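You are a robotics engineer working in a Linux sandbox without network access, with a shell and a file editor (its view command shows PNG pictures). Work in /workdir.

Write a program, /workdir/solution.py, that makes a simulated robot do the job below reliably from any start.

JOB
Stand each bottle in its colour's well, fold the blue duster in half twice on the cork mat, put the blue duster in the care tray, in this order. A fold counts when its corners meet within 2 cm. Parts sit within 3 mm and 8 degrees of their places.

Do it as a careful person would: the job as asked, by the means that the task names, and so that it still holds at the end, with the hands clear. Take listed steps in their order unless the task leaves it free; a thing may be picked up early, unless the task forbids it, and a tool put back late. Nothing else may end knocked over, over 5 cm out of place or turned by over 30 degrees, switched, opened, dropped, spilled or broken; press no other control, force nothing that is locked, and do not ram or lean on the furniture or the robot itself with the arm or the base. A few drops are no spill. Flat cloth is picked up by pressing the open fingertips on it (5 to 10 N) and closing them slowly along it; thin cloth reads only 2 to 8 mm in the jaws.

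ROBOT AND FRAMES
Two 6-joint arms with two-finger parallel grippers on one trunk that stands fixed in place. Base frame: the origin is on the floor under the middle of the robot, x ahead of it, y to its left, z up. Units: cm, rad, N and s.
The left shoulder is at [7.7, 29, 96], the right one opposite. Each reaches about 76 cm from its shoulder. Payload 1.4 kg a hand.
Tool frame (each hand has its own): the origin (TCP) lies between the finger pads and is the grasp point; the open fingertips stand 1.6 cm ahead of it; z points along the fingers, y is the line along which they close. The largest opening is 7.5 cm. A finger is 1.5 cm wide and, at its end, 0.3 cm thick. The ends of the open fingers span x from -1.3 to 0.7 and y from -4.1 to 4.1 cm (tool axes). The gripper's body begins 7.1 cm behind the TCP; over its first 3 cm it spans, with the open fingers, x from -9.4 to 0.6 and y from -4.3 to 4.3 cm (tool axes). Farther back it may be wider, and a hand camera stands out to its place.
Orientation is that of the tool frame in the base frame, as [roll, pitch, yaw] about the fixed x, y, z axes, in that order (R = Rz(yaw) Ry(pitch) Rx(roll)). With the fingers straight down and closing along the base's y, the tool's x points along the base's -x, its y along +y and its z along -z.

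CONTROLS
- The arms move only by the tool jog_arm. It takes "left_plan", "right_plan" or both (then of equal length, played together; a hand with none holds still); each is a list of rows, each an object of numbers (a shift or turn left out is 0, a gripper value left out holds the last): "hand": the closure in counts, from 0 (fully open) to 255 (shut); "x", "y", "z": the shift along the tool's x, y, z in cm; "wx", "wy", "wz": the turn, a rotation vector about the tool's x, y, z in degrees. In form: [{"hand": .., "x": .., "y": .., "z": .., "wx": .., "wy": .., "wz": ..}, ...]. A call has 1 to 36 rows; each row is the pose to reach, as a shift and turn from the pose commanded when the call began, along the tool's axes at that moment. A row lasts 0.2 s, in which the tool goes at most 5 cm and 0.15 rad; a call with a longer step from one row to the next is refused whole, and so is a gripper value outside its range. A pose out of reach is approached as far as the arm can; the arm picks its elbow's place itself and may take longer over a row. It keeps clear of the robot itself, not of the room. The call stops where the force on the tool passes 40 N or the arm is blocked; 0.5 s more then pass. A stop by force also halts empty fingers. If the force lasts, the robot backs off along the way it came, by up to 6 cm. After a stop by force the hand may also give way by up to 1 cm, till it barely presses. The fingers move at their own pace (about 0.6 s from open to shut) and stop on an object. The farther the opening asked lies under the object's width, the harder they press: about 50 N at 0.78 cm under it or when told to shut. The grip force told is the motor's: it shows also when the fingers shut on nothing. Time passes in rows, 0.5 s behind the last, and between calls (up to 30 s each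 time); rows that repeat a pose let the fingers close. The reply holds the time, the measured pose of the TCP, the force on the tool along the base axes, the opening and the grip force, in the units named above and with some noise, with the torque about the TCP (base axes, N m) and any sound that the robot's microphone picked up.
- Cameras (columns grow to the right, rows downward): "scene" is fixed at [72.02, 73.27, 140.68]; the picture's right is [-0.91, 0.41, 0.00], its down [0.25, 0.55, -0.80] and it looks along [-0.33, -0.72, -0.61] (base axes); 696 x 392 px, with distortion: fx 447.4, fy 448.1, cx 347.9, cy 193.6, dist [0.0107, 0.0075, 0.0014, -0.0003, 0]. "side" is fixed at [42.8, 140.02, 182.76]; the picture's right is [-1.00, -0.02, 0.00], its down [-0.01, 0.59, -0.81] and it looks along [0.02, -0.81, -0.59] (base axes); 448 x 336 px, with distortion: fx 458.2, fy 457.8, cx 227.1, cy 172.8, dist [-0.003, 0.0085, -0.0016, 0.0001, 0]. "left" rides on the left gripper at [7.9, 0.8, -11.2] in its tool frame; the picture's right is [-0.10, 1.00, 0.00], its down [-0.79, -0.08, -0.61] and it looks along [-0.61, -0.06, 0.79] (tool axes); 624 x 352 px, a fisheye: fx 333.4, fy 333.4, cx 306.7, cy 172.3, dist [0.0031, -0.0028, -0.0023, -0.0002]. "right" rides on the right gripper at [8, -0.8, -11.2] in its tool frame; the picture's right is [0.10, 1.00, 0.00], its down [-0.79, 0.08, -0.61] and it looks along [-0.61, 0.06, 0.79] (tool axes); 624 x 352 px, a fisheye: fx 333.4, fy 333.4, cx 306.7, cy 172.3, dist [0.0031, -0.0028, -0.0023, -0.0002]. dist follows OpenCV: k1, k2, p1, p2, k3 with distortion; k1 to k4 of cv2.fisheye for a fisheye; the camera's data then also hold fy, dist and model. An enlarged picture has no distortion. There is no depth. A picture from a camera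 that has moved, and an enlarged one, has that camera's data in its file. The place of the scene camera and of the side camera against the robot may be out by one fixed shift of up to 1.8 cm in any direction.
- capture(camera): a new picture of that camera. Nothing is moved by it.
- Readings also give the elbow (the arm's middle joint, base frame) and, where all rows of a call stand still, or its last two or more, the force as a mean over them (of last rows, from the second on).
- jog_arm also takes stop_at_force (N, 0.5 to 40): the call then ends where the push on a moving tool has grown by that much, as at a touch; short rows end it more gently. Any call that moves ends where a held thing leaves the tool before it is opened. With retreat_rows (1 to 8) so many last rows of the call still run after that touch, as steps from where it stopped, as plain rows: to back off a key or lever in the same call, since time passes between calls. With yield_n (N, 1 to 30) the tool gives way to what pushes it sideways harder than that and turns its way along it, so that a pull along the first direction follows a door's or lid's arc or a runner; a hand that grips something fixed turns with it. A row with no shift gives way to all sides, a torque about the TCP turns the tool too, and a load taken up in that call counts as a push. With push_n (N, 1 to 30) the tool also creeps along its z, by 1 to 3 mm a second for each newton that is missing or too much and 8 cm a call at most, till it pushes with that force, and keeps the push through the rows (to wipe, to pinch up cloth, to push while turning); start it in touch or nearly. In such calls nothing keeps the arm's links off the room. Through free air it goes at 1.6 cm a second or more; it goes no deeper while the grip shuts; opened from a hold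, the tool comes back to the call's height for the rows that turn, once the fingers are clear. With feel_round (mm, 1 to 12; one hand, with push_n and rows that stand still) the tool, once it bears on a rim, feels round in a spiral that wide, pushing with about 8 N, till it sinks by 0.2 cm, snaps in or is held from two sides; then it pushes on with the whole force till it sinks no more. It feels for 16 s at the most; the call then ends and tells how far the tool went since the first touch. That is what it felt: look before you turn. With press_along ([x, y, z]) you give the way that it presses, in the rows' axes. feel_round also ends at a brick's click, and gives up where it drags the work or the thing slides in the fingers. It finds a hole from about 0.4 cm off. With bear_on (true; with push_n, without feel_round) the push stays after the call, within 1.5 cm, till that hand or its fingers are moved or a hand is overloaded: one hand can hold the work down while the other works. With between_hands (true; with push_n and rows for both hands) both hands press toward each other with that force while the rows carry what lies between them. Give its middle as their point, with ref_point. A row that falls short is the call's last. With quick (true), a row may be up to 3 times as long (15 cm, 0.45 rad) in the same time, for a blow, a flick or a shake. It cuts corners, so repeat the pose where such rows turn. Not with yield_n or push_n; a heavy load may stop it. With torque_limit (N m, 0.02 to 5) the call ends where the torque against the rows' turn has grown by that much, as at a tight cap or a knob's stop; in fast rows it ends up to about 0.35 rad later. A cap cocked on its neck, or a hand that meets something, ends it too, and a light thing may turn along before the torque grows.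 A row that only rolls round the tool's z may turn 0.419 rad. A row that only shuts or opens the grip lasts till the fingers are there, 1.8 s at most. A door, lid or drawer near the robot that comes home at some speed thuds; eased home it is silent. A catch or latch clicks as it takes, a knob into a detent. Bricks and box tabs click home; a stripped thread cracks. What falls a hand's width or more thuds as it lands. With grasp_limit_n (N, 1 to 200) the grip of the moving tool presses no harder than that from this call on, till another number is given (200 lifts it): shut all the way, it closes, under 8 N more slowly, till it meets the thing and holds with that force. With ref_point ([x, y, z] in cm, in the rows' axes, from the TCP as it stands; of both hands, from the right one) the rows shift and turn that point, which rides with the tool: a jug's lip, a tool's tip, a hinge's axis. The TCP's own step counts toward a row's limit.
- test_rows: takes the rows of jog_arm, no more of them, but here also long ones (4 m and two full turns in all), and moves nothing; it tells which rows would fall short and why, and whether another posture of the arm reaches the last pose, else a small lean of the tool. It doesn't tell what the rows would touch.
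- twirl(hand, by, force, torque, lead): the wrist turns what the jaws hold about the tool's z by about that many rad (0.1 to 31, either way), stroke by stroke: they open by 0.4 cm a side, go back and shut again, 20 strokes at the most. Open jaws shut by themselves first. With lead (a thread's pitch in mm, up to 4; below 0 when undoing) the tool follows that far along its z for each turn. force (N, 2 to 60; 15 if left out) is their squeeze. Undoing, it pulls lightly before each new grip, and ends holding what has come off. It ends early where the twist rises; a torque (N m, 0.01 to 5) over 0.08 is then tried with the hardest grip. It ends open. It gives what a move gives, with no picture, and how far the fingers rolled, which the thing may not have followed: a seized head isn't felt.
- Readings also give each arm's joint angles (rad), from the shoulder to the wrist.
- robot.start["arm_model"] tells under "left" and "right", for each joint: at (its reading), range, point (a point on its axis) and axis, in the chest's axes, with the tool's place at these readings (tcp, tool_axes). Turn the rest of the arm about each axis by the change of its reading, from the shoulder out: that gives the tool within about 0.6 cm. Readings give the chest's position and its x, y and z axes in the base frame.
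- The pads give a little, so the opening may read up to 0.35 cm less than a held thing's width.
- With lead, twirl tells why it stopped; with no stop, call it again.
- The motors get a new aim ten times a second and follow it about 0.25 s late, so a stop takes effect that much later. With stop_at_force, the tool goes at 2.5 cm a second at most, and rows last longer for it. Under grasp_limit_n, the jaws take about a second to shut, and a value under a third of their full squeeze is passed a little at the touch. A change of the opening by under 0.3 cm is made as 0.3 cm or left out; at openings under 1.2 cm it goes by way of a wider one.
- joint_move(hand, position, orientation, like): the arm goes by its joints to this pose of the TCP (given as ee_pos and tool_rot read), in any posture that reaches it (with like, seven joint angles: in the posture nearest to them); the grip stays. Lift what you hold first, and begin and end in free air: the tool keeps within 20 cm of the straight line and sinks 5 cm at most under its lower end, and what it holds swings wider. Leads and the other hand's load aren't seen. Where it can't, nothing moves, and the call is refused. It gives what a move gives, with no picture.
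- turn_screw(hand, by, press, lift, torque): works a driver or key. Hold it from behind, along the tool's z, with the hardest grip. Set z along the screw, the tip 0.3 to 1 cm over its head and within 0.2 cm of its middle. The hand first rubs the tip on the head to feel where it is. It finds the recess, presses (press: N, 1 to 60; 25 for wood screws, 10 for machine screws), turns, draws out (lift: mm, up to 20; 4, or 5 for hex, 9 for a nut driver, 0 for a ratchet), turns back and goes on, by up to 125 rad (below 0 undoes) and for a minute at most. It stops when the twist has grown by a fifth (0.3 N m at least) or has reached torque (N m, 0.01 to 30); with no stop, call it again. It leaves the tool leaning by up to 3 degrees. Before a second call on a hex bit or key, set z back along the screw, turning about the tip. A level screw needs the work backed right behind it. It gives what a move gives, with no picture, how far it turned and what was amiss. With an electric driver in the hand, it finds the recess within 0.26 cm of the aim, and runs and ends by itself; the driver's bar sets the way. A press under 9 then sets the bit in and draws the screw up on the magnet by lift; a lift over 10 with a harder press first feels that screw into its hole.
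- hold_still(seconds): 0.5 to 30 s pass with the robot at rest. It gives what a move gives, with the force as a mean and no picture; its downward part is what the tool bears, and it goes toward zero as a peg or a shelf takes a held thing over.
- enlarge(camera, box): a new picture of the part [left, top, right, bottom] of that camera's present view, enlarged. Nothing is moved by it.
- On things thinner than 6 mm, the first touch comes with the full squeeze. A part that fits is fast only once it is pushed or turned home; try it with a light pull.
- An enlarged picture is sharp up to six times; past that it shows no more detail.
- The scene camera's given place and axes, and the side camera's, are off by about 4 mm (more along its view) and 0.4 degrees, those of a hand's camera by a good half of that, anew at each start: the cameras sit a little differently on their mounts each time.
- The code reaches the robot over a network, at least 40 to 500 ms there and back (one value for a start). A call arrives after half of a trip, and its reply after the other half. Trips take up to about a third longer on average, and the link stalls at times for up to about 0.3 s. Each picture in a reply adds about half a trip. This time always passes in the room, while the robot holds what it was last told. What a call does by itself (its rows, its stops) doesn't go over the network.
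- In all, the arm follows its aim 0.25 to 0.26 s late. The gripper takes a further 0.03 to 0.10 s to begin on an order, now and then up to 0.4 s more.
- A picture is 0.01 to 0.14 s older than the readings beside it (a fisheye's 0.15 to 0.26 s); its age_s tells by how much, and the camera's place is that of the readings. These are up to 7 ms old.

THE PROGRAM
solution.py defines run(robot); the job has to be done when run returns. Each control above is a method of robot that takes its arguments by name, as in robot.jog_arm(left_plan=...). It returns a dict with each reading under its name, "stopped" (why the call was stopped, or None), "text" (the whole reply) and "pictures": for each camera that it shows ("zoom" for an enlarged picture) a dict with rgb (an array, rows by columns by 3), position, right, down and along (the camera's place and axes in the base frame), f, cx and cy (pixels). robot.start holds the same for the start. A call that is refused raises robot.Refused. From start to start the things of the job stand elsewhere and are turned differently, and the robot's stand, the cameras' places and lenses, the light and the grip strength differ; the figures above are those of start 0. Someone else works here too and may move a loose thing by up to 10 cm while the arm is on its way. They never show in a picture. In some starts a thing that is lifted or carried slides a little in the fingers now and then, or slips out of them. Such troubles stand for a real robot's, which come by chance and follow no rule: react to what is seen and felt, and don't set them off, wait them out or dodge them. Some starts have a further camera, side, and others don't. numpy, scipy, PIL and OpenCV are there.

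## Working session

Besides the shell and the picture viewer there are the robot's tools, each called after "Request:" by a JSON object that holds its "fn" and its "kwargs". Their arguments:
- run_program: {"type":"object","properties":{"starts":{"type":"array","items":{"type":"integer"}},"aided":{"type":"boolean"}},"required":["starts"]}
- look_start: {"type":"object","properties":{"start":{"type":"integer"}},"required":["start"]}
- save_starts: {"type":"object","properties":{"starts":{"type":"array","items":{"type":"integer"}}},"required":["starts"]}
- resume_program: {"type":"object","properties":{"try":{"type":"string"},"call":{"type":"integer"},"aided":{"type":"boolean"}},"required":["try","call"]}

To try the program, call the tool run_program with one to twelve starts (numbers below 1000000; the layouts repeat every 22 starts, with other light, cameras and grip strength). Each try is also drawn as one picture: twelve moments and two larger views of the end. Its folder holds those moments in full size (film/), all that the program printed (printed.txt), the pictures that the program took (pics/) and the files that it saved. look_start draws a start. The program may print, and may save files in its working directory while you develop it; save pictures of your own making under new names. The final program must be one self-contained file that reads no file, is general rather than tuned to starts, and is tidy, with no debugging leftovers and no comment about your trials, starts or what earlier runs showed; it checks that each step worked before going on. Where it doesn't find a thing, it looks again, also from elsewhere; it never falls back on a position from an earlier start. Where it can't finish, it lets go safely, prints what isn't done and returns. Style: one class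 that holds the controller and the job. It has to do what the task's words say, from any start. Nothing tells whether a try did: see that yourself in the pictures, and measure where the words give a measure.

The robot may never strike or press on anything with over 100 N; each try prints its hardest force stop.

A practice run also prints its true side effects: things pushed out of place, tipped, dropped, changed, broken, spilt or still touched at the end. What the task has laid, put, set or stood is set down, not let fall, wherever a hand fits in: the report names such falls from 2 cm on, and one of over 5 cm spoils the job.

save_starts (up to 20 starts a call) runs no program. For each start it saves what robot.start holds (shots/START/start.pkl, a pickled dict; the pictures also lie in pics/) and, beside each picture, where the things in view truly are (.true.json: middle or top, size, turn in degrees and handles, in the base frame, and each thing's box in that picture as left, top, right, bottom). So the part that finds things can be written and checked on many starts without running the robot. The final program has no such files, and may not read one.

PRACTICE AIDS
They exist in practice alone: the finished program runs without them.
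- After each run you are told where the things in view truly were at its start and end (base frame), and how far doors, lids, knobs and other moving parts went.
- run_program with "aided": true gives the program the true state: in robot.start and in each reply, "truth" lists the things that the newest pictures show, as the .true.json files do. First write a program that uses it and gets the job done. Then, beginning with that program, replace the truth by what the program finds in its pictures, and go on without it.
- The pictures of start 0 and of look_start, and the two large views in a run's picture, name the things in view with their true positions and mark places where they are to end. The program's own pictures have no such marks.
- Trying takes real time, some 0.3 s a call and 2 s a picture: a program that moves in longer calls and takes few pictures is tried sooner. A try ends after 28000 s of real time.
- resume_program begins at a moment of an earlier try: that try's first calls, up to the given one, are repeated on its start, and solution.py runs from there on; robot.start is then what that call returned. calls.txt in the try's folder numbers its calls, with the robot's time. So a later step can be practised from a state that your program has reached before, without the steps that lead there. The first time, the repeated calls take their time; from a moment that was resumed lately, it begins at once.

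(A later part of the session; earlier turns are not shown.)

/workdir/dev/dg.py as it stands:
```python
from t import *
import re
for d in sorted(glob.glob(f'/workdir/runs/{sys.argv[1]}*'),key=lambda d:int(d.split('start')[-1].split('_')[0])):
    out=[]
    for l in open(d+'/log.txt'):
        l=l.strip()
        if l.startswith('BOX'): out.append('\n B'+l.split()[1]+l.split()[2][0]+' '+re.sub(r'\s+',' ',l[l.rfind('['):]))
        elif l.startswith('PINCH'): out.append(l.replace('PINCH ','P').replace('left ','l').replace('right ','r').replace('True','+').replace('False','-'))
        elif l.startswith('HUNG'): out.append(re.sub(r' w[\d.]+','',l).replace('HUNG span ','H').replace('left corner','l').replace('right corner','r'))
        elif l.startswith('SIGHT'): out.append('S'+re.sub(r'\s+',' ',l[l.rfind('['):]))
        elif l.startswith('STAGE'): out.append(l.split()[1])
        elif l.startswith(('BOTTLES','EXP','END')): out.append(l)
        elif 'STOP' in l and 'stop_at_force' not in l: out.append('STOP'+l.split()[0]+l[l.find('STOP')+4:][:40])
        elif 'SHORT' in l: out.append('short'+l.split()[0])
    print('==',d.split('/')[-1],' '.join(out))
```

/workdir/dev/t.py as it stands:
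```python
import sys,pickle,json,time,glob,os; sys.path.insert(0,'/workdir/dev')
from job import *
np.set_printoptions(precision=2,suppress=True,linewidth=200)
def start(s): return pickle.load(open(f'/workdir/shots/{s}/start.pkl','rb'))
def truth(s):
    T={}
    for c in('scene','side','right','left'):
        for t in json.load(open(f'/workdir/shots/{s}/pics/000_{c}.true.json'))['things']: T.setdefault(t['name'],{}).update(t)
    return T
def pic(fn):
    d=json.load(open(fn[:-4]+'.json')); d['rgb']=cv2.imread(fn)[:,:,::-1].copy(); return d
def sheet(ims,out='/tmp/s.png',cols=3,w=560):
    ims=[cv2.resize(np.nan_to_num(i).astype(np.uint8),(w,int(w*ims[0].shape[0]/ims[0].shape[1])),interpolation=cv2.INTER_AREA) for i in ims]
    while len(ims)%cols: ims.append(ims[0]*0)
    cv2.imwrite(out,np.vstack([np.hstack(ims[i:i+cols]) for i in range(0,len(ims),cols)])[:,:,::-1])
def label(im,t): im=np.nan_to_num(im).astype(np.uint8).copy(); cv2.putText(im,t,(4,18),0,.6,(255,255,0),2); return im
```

View /tmp/s.png

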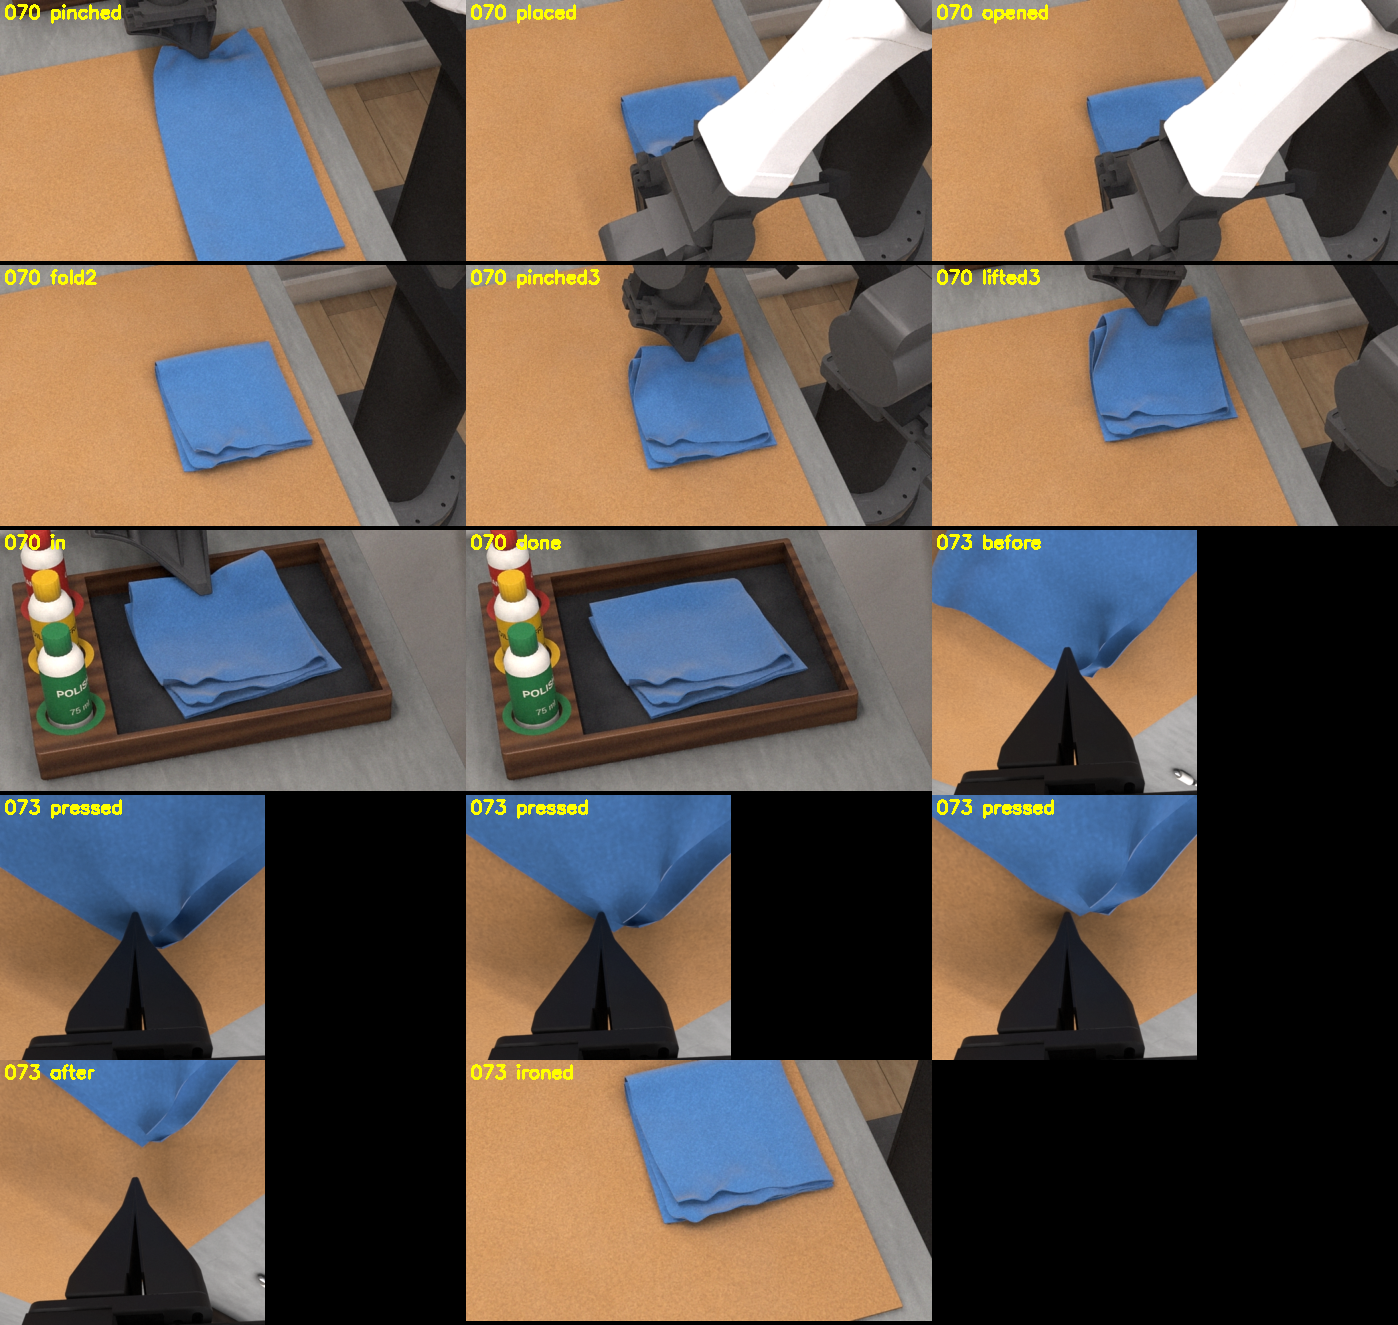

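```bash
cd /workdir/dev; python3 dg.py 055 | cut -c1-210; cat maps.py
```

```text
== 055_start0 
 B0N [ 9.29 17.81] 0.75 P+ rw0.16 P+ lw0.34 H33.7 l1 d1.8 r3 d2.6 
 B0l [23.14 27.45] 0.74 P+ lw0.16 rw0.16 H27.7 l2 d0.3 r3 d0.8 P+ lw0.18 rw0.18 H27.1 l2 d3.8 r3 d0.2 P+ lw0.18 rw0.18 H26.7 l2 d1.3 r3 d0.9 P+ lw0.19 rw0.18 H25.1 l2 d2.1 r3 d1.0 P+ lw0.32 rw0.31 H22.5 l2 d1.7
 B0N [22.4 29. ] 0.99 P+ lw0.22 rw0.23 H23.8 l1 d2.5 r0 d2.4 P+ lw0.19 rw0.18 H27.5 l1 d1.8 r0 d2.8 P+ lw0.18 rw0.16 H26.0 l1 d2.4 r0 d0.3 P+ lw0.22 rw0.18 H26.0 l1 d0.6 r0 d3.5 END ok 760.10 2490.71
== 055_start1 BOTTLES a bottle could not be stood in its well 
 B0N [10.92 19.09] 0.83 P+ rw0.25 P+ lw0.34 H31.4 l1 d3.8 r3 d1.3 
 B0l [21.83 21.6 ] 0.72 P+ rw0.18 H23.2 l1 d3.9 r2 d1.0 
 B0r [23.19 23.34] 0.96 P+ lw0.27 H25.2 l3 d1.2 r2 d0.7 
 B0l [29.34 29.14] 0.97 P+ lw0.16 rw0.2 H26.0 l0 d2.0 r1 d1.3 P+ lw0.29 rw0.18 H24.6 l0 d2.6 r1 d2.5 P+ lw0.32 rw0.2 H22.2 l0 d3.7 r1 d2.3 H22.1 l0 d3.7 r1 d2.4 
 B0N [24.98 29. ] 0.94 P+ lw0.22 rw0.16 H26.3 l3 d0.9 r2 d0.7 P+ lw0.23 rw0.2 H26.1 l3 d0.9 r2 d0.5 P+ lw0.22 rw0.23 H26.1 l3 d0.8 r2 d0.6 P+ lw0.22 rw0.18 H25.2 l3 d0.8 r2 d1.0 END ok 748.50 2487.01
== 055_start2 
 B0N [ 8.9 20.72] 0.83 P+ rw0.27 P+ lw0.29 H28.9 l1 d1.4 r3 d4.3 
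 B0l [22.41 25.8 ] 0.68 P+ rw0.11 H21.6 l1 d1.8 r0 d0.8 
 B0r [22.39 21.12] 0.82 P+ lw0.17 H26.8 l3 d0.6 r0 d0.7 
 B0l [29.2 29.4] 0.98 P+ lw0.15 rw0.21 H26.7 l2 d0.4 r1 d0.8 P+ lw0.17 rw0.25 H26.0 l2 d0.7 r1 d1.2 P+ lw0.17 rw0.21 H25.0 l2 d0.5 r1 d0.7 P+ lw0.19 rw0.19 H26.9 l2 d0.6 r1 d2.8 P+ lw0.17 rw0.21 H26.0 l2 d2.4 r
 B0N [23.02 29.45] 0.98 P+ lw0.21 rw0.25 H24.1 l3 d1.9 r0 d2.1 P+ lw0.21 rw0.19 H26.1 l3 d2.2 r0 d0.6 P+ lw0.27 rw0.17 H26.5 l3 d1.7 r0 d2.2 P+ lw0.23 rw0.17 H27.0 l3 d1.8 r0 d1.2 P+ lw0.27 rw0.17 H26.7 l3 d1.9
== 055_start6 
 B0N [ 8.46 19.29] 0.89 P+ rw0.34 P+ lw0.34 H26.4 l1 d2.2 r3 d4.6 
 B0l [10.95 29.27] 0.80 P+ rw0.15 H22.3 l1 d3.0 r0 d0.3 
 B0r [23.05 26.75] 0.91 P+ lw0.23 rw0.2 H24.1 l2 d3.0 r3 d2.0 P+ lw0.25 rw0.21 H20.8 l2 d4.7 r3 d5.1 H20.9 l2 d4.7 r3 d5.1 
 B0N [22. 29.] 0.96 P+ lw0.28 rw0.23 H26.8 l1 d0.3 r0 d0.2 P+ lw0.24 rw0.16 H26.4 l1 d0.7 r0 d0.7 P+ lw0.2 rw0.2 H27.4 l1 d1.6 r0 d0.6 P+ lw0.28 rw0.2 H26.8 l1 d0.3 r0 d0.6 P+ lw0.22 rw0.16 H27.6 l1 d0.8 r0 d0.
 B0N [18.71 25.42] 0.81 P+ rw0.26 P+ lw0.24 H27.9 l2 d2.2 r3 d0.5 
 B0l [26.56 29.01] 0.86 
 B0N [26.38 28.46] 0.87 P+ rw0.26 P+ lw0.31 H26.0 l1 d0.6 r0 d1.6 END ok 754.10 2743.91
== 055_start7 
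 B0N [10.49 21.06] 0.82 P+ rw0.19 P+ lw0.15 H39.9 l1 d1.8 r3 d0.4 
 B0l [27.45 26.02] 0.74 P+ rw0.15 H26.4 l1 d1.7 r2 d1.1 
 B0r [24.37 29.09] 0.99 P+ lw0.19 rw0.23 H27.1 l0 d0.2 r3 d1.1 P+ lw0.15 rw0.23 H26.7 l0 d0.3 r3 d1.0 P+ lw0.15 rw0.23 H26.6 l0 d0.5 r3 d0.8 P+ lw0.15 rw0.23 H26.3 l0 d0.5 r3 d0.6 P+ lw0.23 rw0.3 H23.5 l0 d3.1 
 B0N [23.9 27.6] 0.90 P+ lw0.15 rw0.15 H27.0 l1 d0.7 r2 d0.4 P+ lw0.15 rw0.15 H27.0 l1 d1.1 r2 d0.8 P+ lw0.19 rw0.15 H27.4 l1 d1.2 r2 d0.5 P+ lw0.19 rw0.19 H26.8 l1 d0.7 r2 d0.5 END ok 761.40 2770.09
== 055_start8 STOP#74 stopped in row 4 (right hand): the held BOTTLES a bottle could not be stood in its well 
 B0N [ 8.62 21.66] 0.86 P+ rw0.24 P+ lw0.32 H26.6 l1 d5.5 r3 d3.9 
 B0l [15.47 17.39] 0.84 P+ rw0.16 H15.2 l1 d5.6 r0 d1.1 
 B0r [22.85 18.61] 0.88 P+ lw0.16 H25.2 l3 d0.6 r0 d0.8 
 B0l [28.8 29. ] 0.96 P+ lw0.12 rw0.24 H26.8 l2 d0.6 r1 d1.3 P+ lw0.24 rw0.24 H23.0 l2 d3.1 r1 d1.9 STOP#352 stopped in row 9 (right hand): the held P+ lw0.24 rw0.48 H19.9 l2 d4.9 r1 d1.6 H19.9 l2 d4.9 r1 d1.5 
 B0N [24.61 29.11] 0.92 P+ lw0.2 rw0.16 H27.1 l3 d1.1 r0 d0.5 END ok 763.60 2116.65
== 055_start9 
 B0N [ 6.96 20.98] 0.88 P+ rw0.18 P+ lw0.33 H29.2 l1 d1.7 r3 d0.8 
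 B0l [16.96 30.06] 0.73 P+ rw0.15 H20.0 l1 d1.7 r0 d0.7 
 B0r [19.92 24.91] 0.89 P+ lw0.18 H24.5 l3 d0.4 r0 d0.8 
 B0l [28.89 28.4 ] 0.96 P+ lw0.18 rw0.18 H25.8 l2 d0.9 r1 d0.7 P+ lw0.18 rw0.26 H26.9 l2 d0.6 r1 d0.6 P+ lw0.15 rw0.18 H26.1 l2 d0.2 r1 d0.4 P+ lw0.15 rw0.18 H27.7 l2 d0.3 r1 d1.8 P+ lw0.18 rw0.18 H27.3 l2 d1.4
 B0N [20.64 23.26] 0.77 P+ rw0.15 P+ lw0.18 H32.9 l2 d1.9 r0 d5.4 END ok 754.60 2478.71
== 055_start10 
 B0N [ 8.79 19.77] 0.74 P+ rw0.27 P+ lw0.34 H31.8 l1 d1.6 r3 d0.9 
 B0l [20.8 24.51] 0.78 P+ rw0.23 H20.4 l1 d1.5 r0 d0.5 
 B0r [21.93 20.89] 0.94 short#145 P+ lw0.27 H25.3 l3 d0.3 r0 d0.5 
 B0l [29.35 28.79] 0.96 P+ lw0.2 rw0.24 H26.9 l2 d1.2 r1 d0.1 P+ lw0.23 rw0.16 H27.5 l2 d0.5 r1 d2.2 P+ lw0.26 rw0.2 H24.3 l2 d3.4 r1 d2.3 P+ lw0.29 rw0.26 H21.5 l2 d5.2 r1 d3.0 H21.9 l2 d5.2 r1 d3.0 
 B0N [23.55 28.37] 0.97 P+ lw0.26 rw0.2 H27.0 l3 d1.1 r0 d1.1 P+ lw0.23 rw0.2 H25.3 l3 d0.8 r0 d1.9 P+ lw0.27 rw0.16 H26.9 l3 d1.7 r0 d1.6 P+ lw0.2 rw0.2 H26.7 l3 d1.5 r0 d1.9 P+ lw0.26 rw0.2 H27.5 l3 d1.4 r0 d
== 055_start13 short#11 
 B0N [ 9.43 20.71] 0.76 P+ rw0.25 P+ lw0.5 H29.7 l1 d2.2 r3 d4.6 
 B0l [19.99 13.84] 0.74 P+ rw0.17 H21.6 l1 d2.2 r2 d1.2 
 B0r [23.13 28.03] 0.92 P+ lw0.28 rw0.23 H24.1 l0 d3.1 r3 d1.1 P+ lw0.35 rw0.2 H20.0 l0 d4.6 r3 d4.0 H20.2 l0 d4.6 r3 d4.0 
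 B0N [22.21 28.05] 0.96 P+ lw0.17 rw0.17 H27.2 l1 d0.9 r2 d0.2 P+ lw0.17 rw0.2 H26.5 l1 d0.7 r2 d0.4 P+ lw0.2 rw0.2 H26.3 l1 d0.6 r2 d0.3 P+ lw0.2 rw0.25 H27.2 l1 d0.6 r2 d0.4 P+ lw0.2 rw0.17 H26.6 l1 d0.6 r2 d
 B0N [22.21 29.41] 0.98 P+ lw0.17 rw0.2 H26.8 l0 d0.9 r3 d0.9 P+ lw0.17 rw0.23 H26.7 l0 d1.6 r3 d0.5 END ok 729.50 2772.31
== 055_start15 
 B0N [ 8.55 21.43] 0.88 P+ rw0.22 P+ lw0.24 H30.5 l1 d3.4 r3 d3.1 
 B0l [22.94 22.55] 0.77 P+ rw0.17 H23.9 l1 d3.3 r0 d1.8 
 B0r [24.2 21.91] 0.82 P+ lw0.18 H26.0 l3 d0.3 r0 d1.8 
 B0l [29.38 29.18] 0.96 P+ lw0.18 rw0.2 H26.7 l2 d1.2 r1 d0.5 STOP#200 stopped in row 14 (right hand): the hel P+ lw0.24 rw0.18 H24.2 l2 d3.0 r1 d3.1 P+ lw0.24 rw0.36 H20.8 l2 d4.2 r1 d1.5 H20.8 l2 d4.2 r1 d1.5
 B0N [16.93 24.65] 0.82 P+ rw0.19 P+ lw0.25 H28.4 l3 d0.1 r0 d7.1 
 B0l [27.63 28.88] 0.96 P+ lw0.17 rw0.19 H25.8 l2 d1.4 r1 d0.8 P+ lw0.18 rw0.18 H26.2 l2 d1.8 r1 d1.9 P+ lw0.17 rw0.18 H27.3 l2 d1.9 r1 d2.7 P+ lw0.17 rw0.19 H27.1 l2 d1.1 r1 d2.1 P+ lw0.18 rw0.19 H27.7 l2 d1.0
== 055_start16 
 B0N [ 7.98 23.39] 0.85 P+ rw0.24 P+ lw0.21 H31.5 l1 d2.8 r3 d3.4 
 B0l [16.58 32.1 ] 0.74 short#360 STOP#361 stopped in row 1 (right hand): the arm  STOP#362 stopped in row 3 (right hand): the arm  P- rw0.0 STOP#373 stopped in row 3 (right hand): the arm  P+ rw0.21 short#375 
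 B0r [23.62 29.21] 1.00 P+ lw0.21 rw0.21 H27.1 l0 d0.6 r3 d1.6 P+ lw0.17 rw0.28 H25.1 l0 d0.6 r3 d0.8 P+ lw0.17 rw0.17 H26.7 l0 d0.7 r3 d1.3 short#476 P- lw4.2 rw4.17 
 B0N [15.4 29.2] 0.98 P+ rw0.17 P- lw0.0 H0.0 r3 d3.2 
 B0r [25.13 10.15] 0.84 P+ lw0.17 H34.3 l1 d2.8 r3 d3.3 
 B0l [26.23 22.29] 0.71 P+ rw0.17 H24.2 l1 d3.3 r2 d2.1 
 B0r [27.2 26.47] 0.94 END ok 722.50 2340.80
== 055_start19 
 B0N [ 8.8 19.38] 0.79 P+ rw0.24 P+ lw0.28 H27.2 l1 d2.5 r3 d0.5 
 B0l [ 9.9 24.66] 0.88 P+ rw0.07 H20.0 l1 d2.2 r2 d2.6 
 B0r [24.85 22.58] 0.83 P+ lw0.28 H26.1 l3 d1.2 r2 d2.6 
 B0l [24.59 29. ] 0.98 
 B0N [24.64 29.35] 1.00 P+ lw0.17 rw0.17 H26.7 l0 d0.3 r1 d2.2 P+ lw0.17 rw0.21 H27.6 l0 d0.5 r2 d0.8 
 B0N [20.01 27.2 ] 0.79 P+ rw0.17 P+ lw0.66 H31.8 l0 d2.5 r2 d8.6 
 B0l [16.44 27.56] 0.73 P+ rw0.24 H22.4 l0 d2.5 r3 d1.2 
 B0r [25.93 24.96] 0.96 
 B0N [26.34 24.69] 0.97 P+ rw0.17 P+ lw0.24 H20.8 l1 d1.8 r2 d0.5 
 B0l [25.1 27.9] 0.94 
 B0N [24.76 28.11] 0.95 P+ rw0.24 P+ lw0.17 H25.1 l0 d1.3 r3 d1.3 
 B0l [24.86 29.21] 0.97 
 B0N [24.94 29.37] 0.99 P+ rw0.17 P+ lw0.24 H26.0 l1 d3.0 r2 d2.1 
 B0l [23.99 29.62] 0.93 P+ lw0.17 rw0.17 H26.8 l0 d1.1 r3 d1.6 P+ lw0.24 rw0.35 H23.8 l0 d3.0 r2 d1.9 
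 B0N [20.22 25.52] 0.78 P+ rw0.24 P+ lw0.24 H31.6 l0 d2.8 r2 d5.6 
 B0l [15.84 28.03] 0.73 P+ rw0.21 H21.2 l0 d2.9 r1 d1.8 
 B0r [29.09 24.03] 0.85 P+ lw0.17 H24.7 l2 d0.5 r1 d1.9 END ok 746.20 2789.14
from t import *
def load_map(f):
    d=pickle.load(open(f,'rb')); n=d['shape'][0]*d['shape'][1]
    for k in('mask','unseen'): d[k]=np.unpackbits(d[k])[:n].reshape(d['shape']).astype(bool)
    d['tops']=[cv2.imdecode(t,1) for t in d['tops']]; d['grid']=plane_grid(d['mat'],34,.2); d['file']=f; return d
def px(d,p): return tuple(int(round(a)) for a in (np.asarray(p)[:2]-d['mat'][:2]+34)*10)
def show(im,crop=90): return np.ascontiguousarray(im[crop:-crop,crop:-crop].transpose(1,0,2)[::-1,::-1])
def draw(d,k=0,outline=True,extra=None,crop=90):
    im=np.clip(d['tops'][k]*1.35,0,255).astype(np.uint8)
    if outline:
        for c in cv2.findContours(d['mask'].astype(np.uint8),cv2.RETR_EXTERNAL,cv2.CHAIN_APPROX_NONE)[0]: cv2.polylines(im,[c*2],True,(255,255,255),1)
    if d['corners'] is not None:
        for p,col in zip(d['corners'],((255,0,0),(0,255,0),(255,255,0),(255,0,255))): cv2.circle(im,px(d,p),4,col,-1)
    for h,p in d.get('spots',{}).items():
        cv2.line(im,px(d,p['place']-p['inward']*p['width']/2),px(d,p['place']+p['inward']*p['width']/2),(0,0,0) if h=='left' else (255,128,0),3)
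    if extra: extra(d,im)
    return label(show(im,crop),d['file'].split('/')[-2].split('_')[1].replace('start','s')+' '+d['file'][-7:-4]+' '+str((d['truth'] or {}).get('lies_open','')))
if __name__=='__main__':
    fs=sorted(sum([glob.glob(f'/workdir/runs/{p}*/map*.pkl') for p in sys.argv[1].split(',')],[])); cols=int(sys.argv[2]); ks=[int(k) for k in (sys.argv[3] if len(sys.argv)>3 else '0').split(',')]
    sheet([draw(d,k,outline=len(sys.argv)<5) for d in map(load_map,fs) for k in ks],cols=cols,w=min(500,1600//cols))
```

```bash
cd /workdir/dev; python3 maps.py 055_start19 5 0; ls ../runs/055_start19/map*
```

```text
../runs/055_start19/map097.pkl
../runs/055_start19/map121.pkl
../runs/055_start19/map138.pkl
../runs/055_start19/map155.pkl
../runs/055_start19/map162.pkl
../runs/055_start19/map177.pkl
../runs/055_start19/map182.pkl
../runs/055_start19/map187.pkl
../runs/055_start19/map193.pkl
../runs/055_start19/map208.pkl
../runs/055_start19/map215.pkl
../runs/055_start19/map239.pkl
../runs/055_start19/map256.pkl
../runs/055_start19/map263.pkl
../runs/055_start19/map288.pkl
../runs/055_start19/map295.pkl
../runs/055_start19/map319.pkl
../runs/055_start19/map326.pkl
../runs/055_start19/map350.pkl
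../runs/055_start19/map368.pkl
../runs/055_start19/map373.pkl
../runs/055_start19/map378.pkl
../runs/055_start19/map384.pkl
../runs/055_start19/map399.pkl
../runs/055_start19/map406.pkl
../runs/055_start19/map430.pkl
../runs/055_start19/map447.pkl
```

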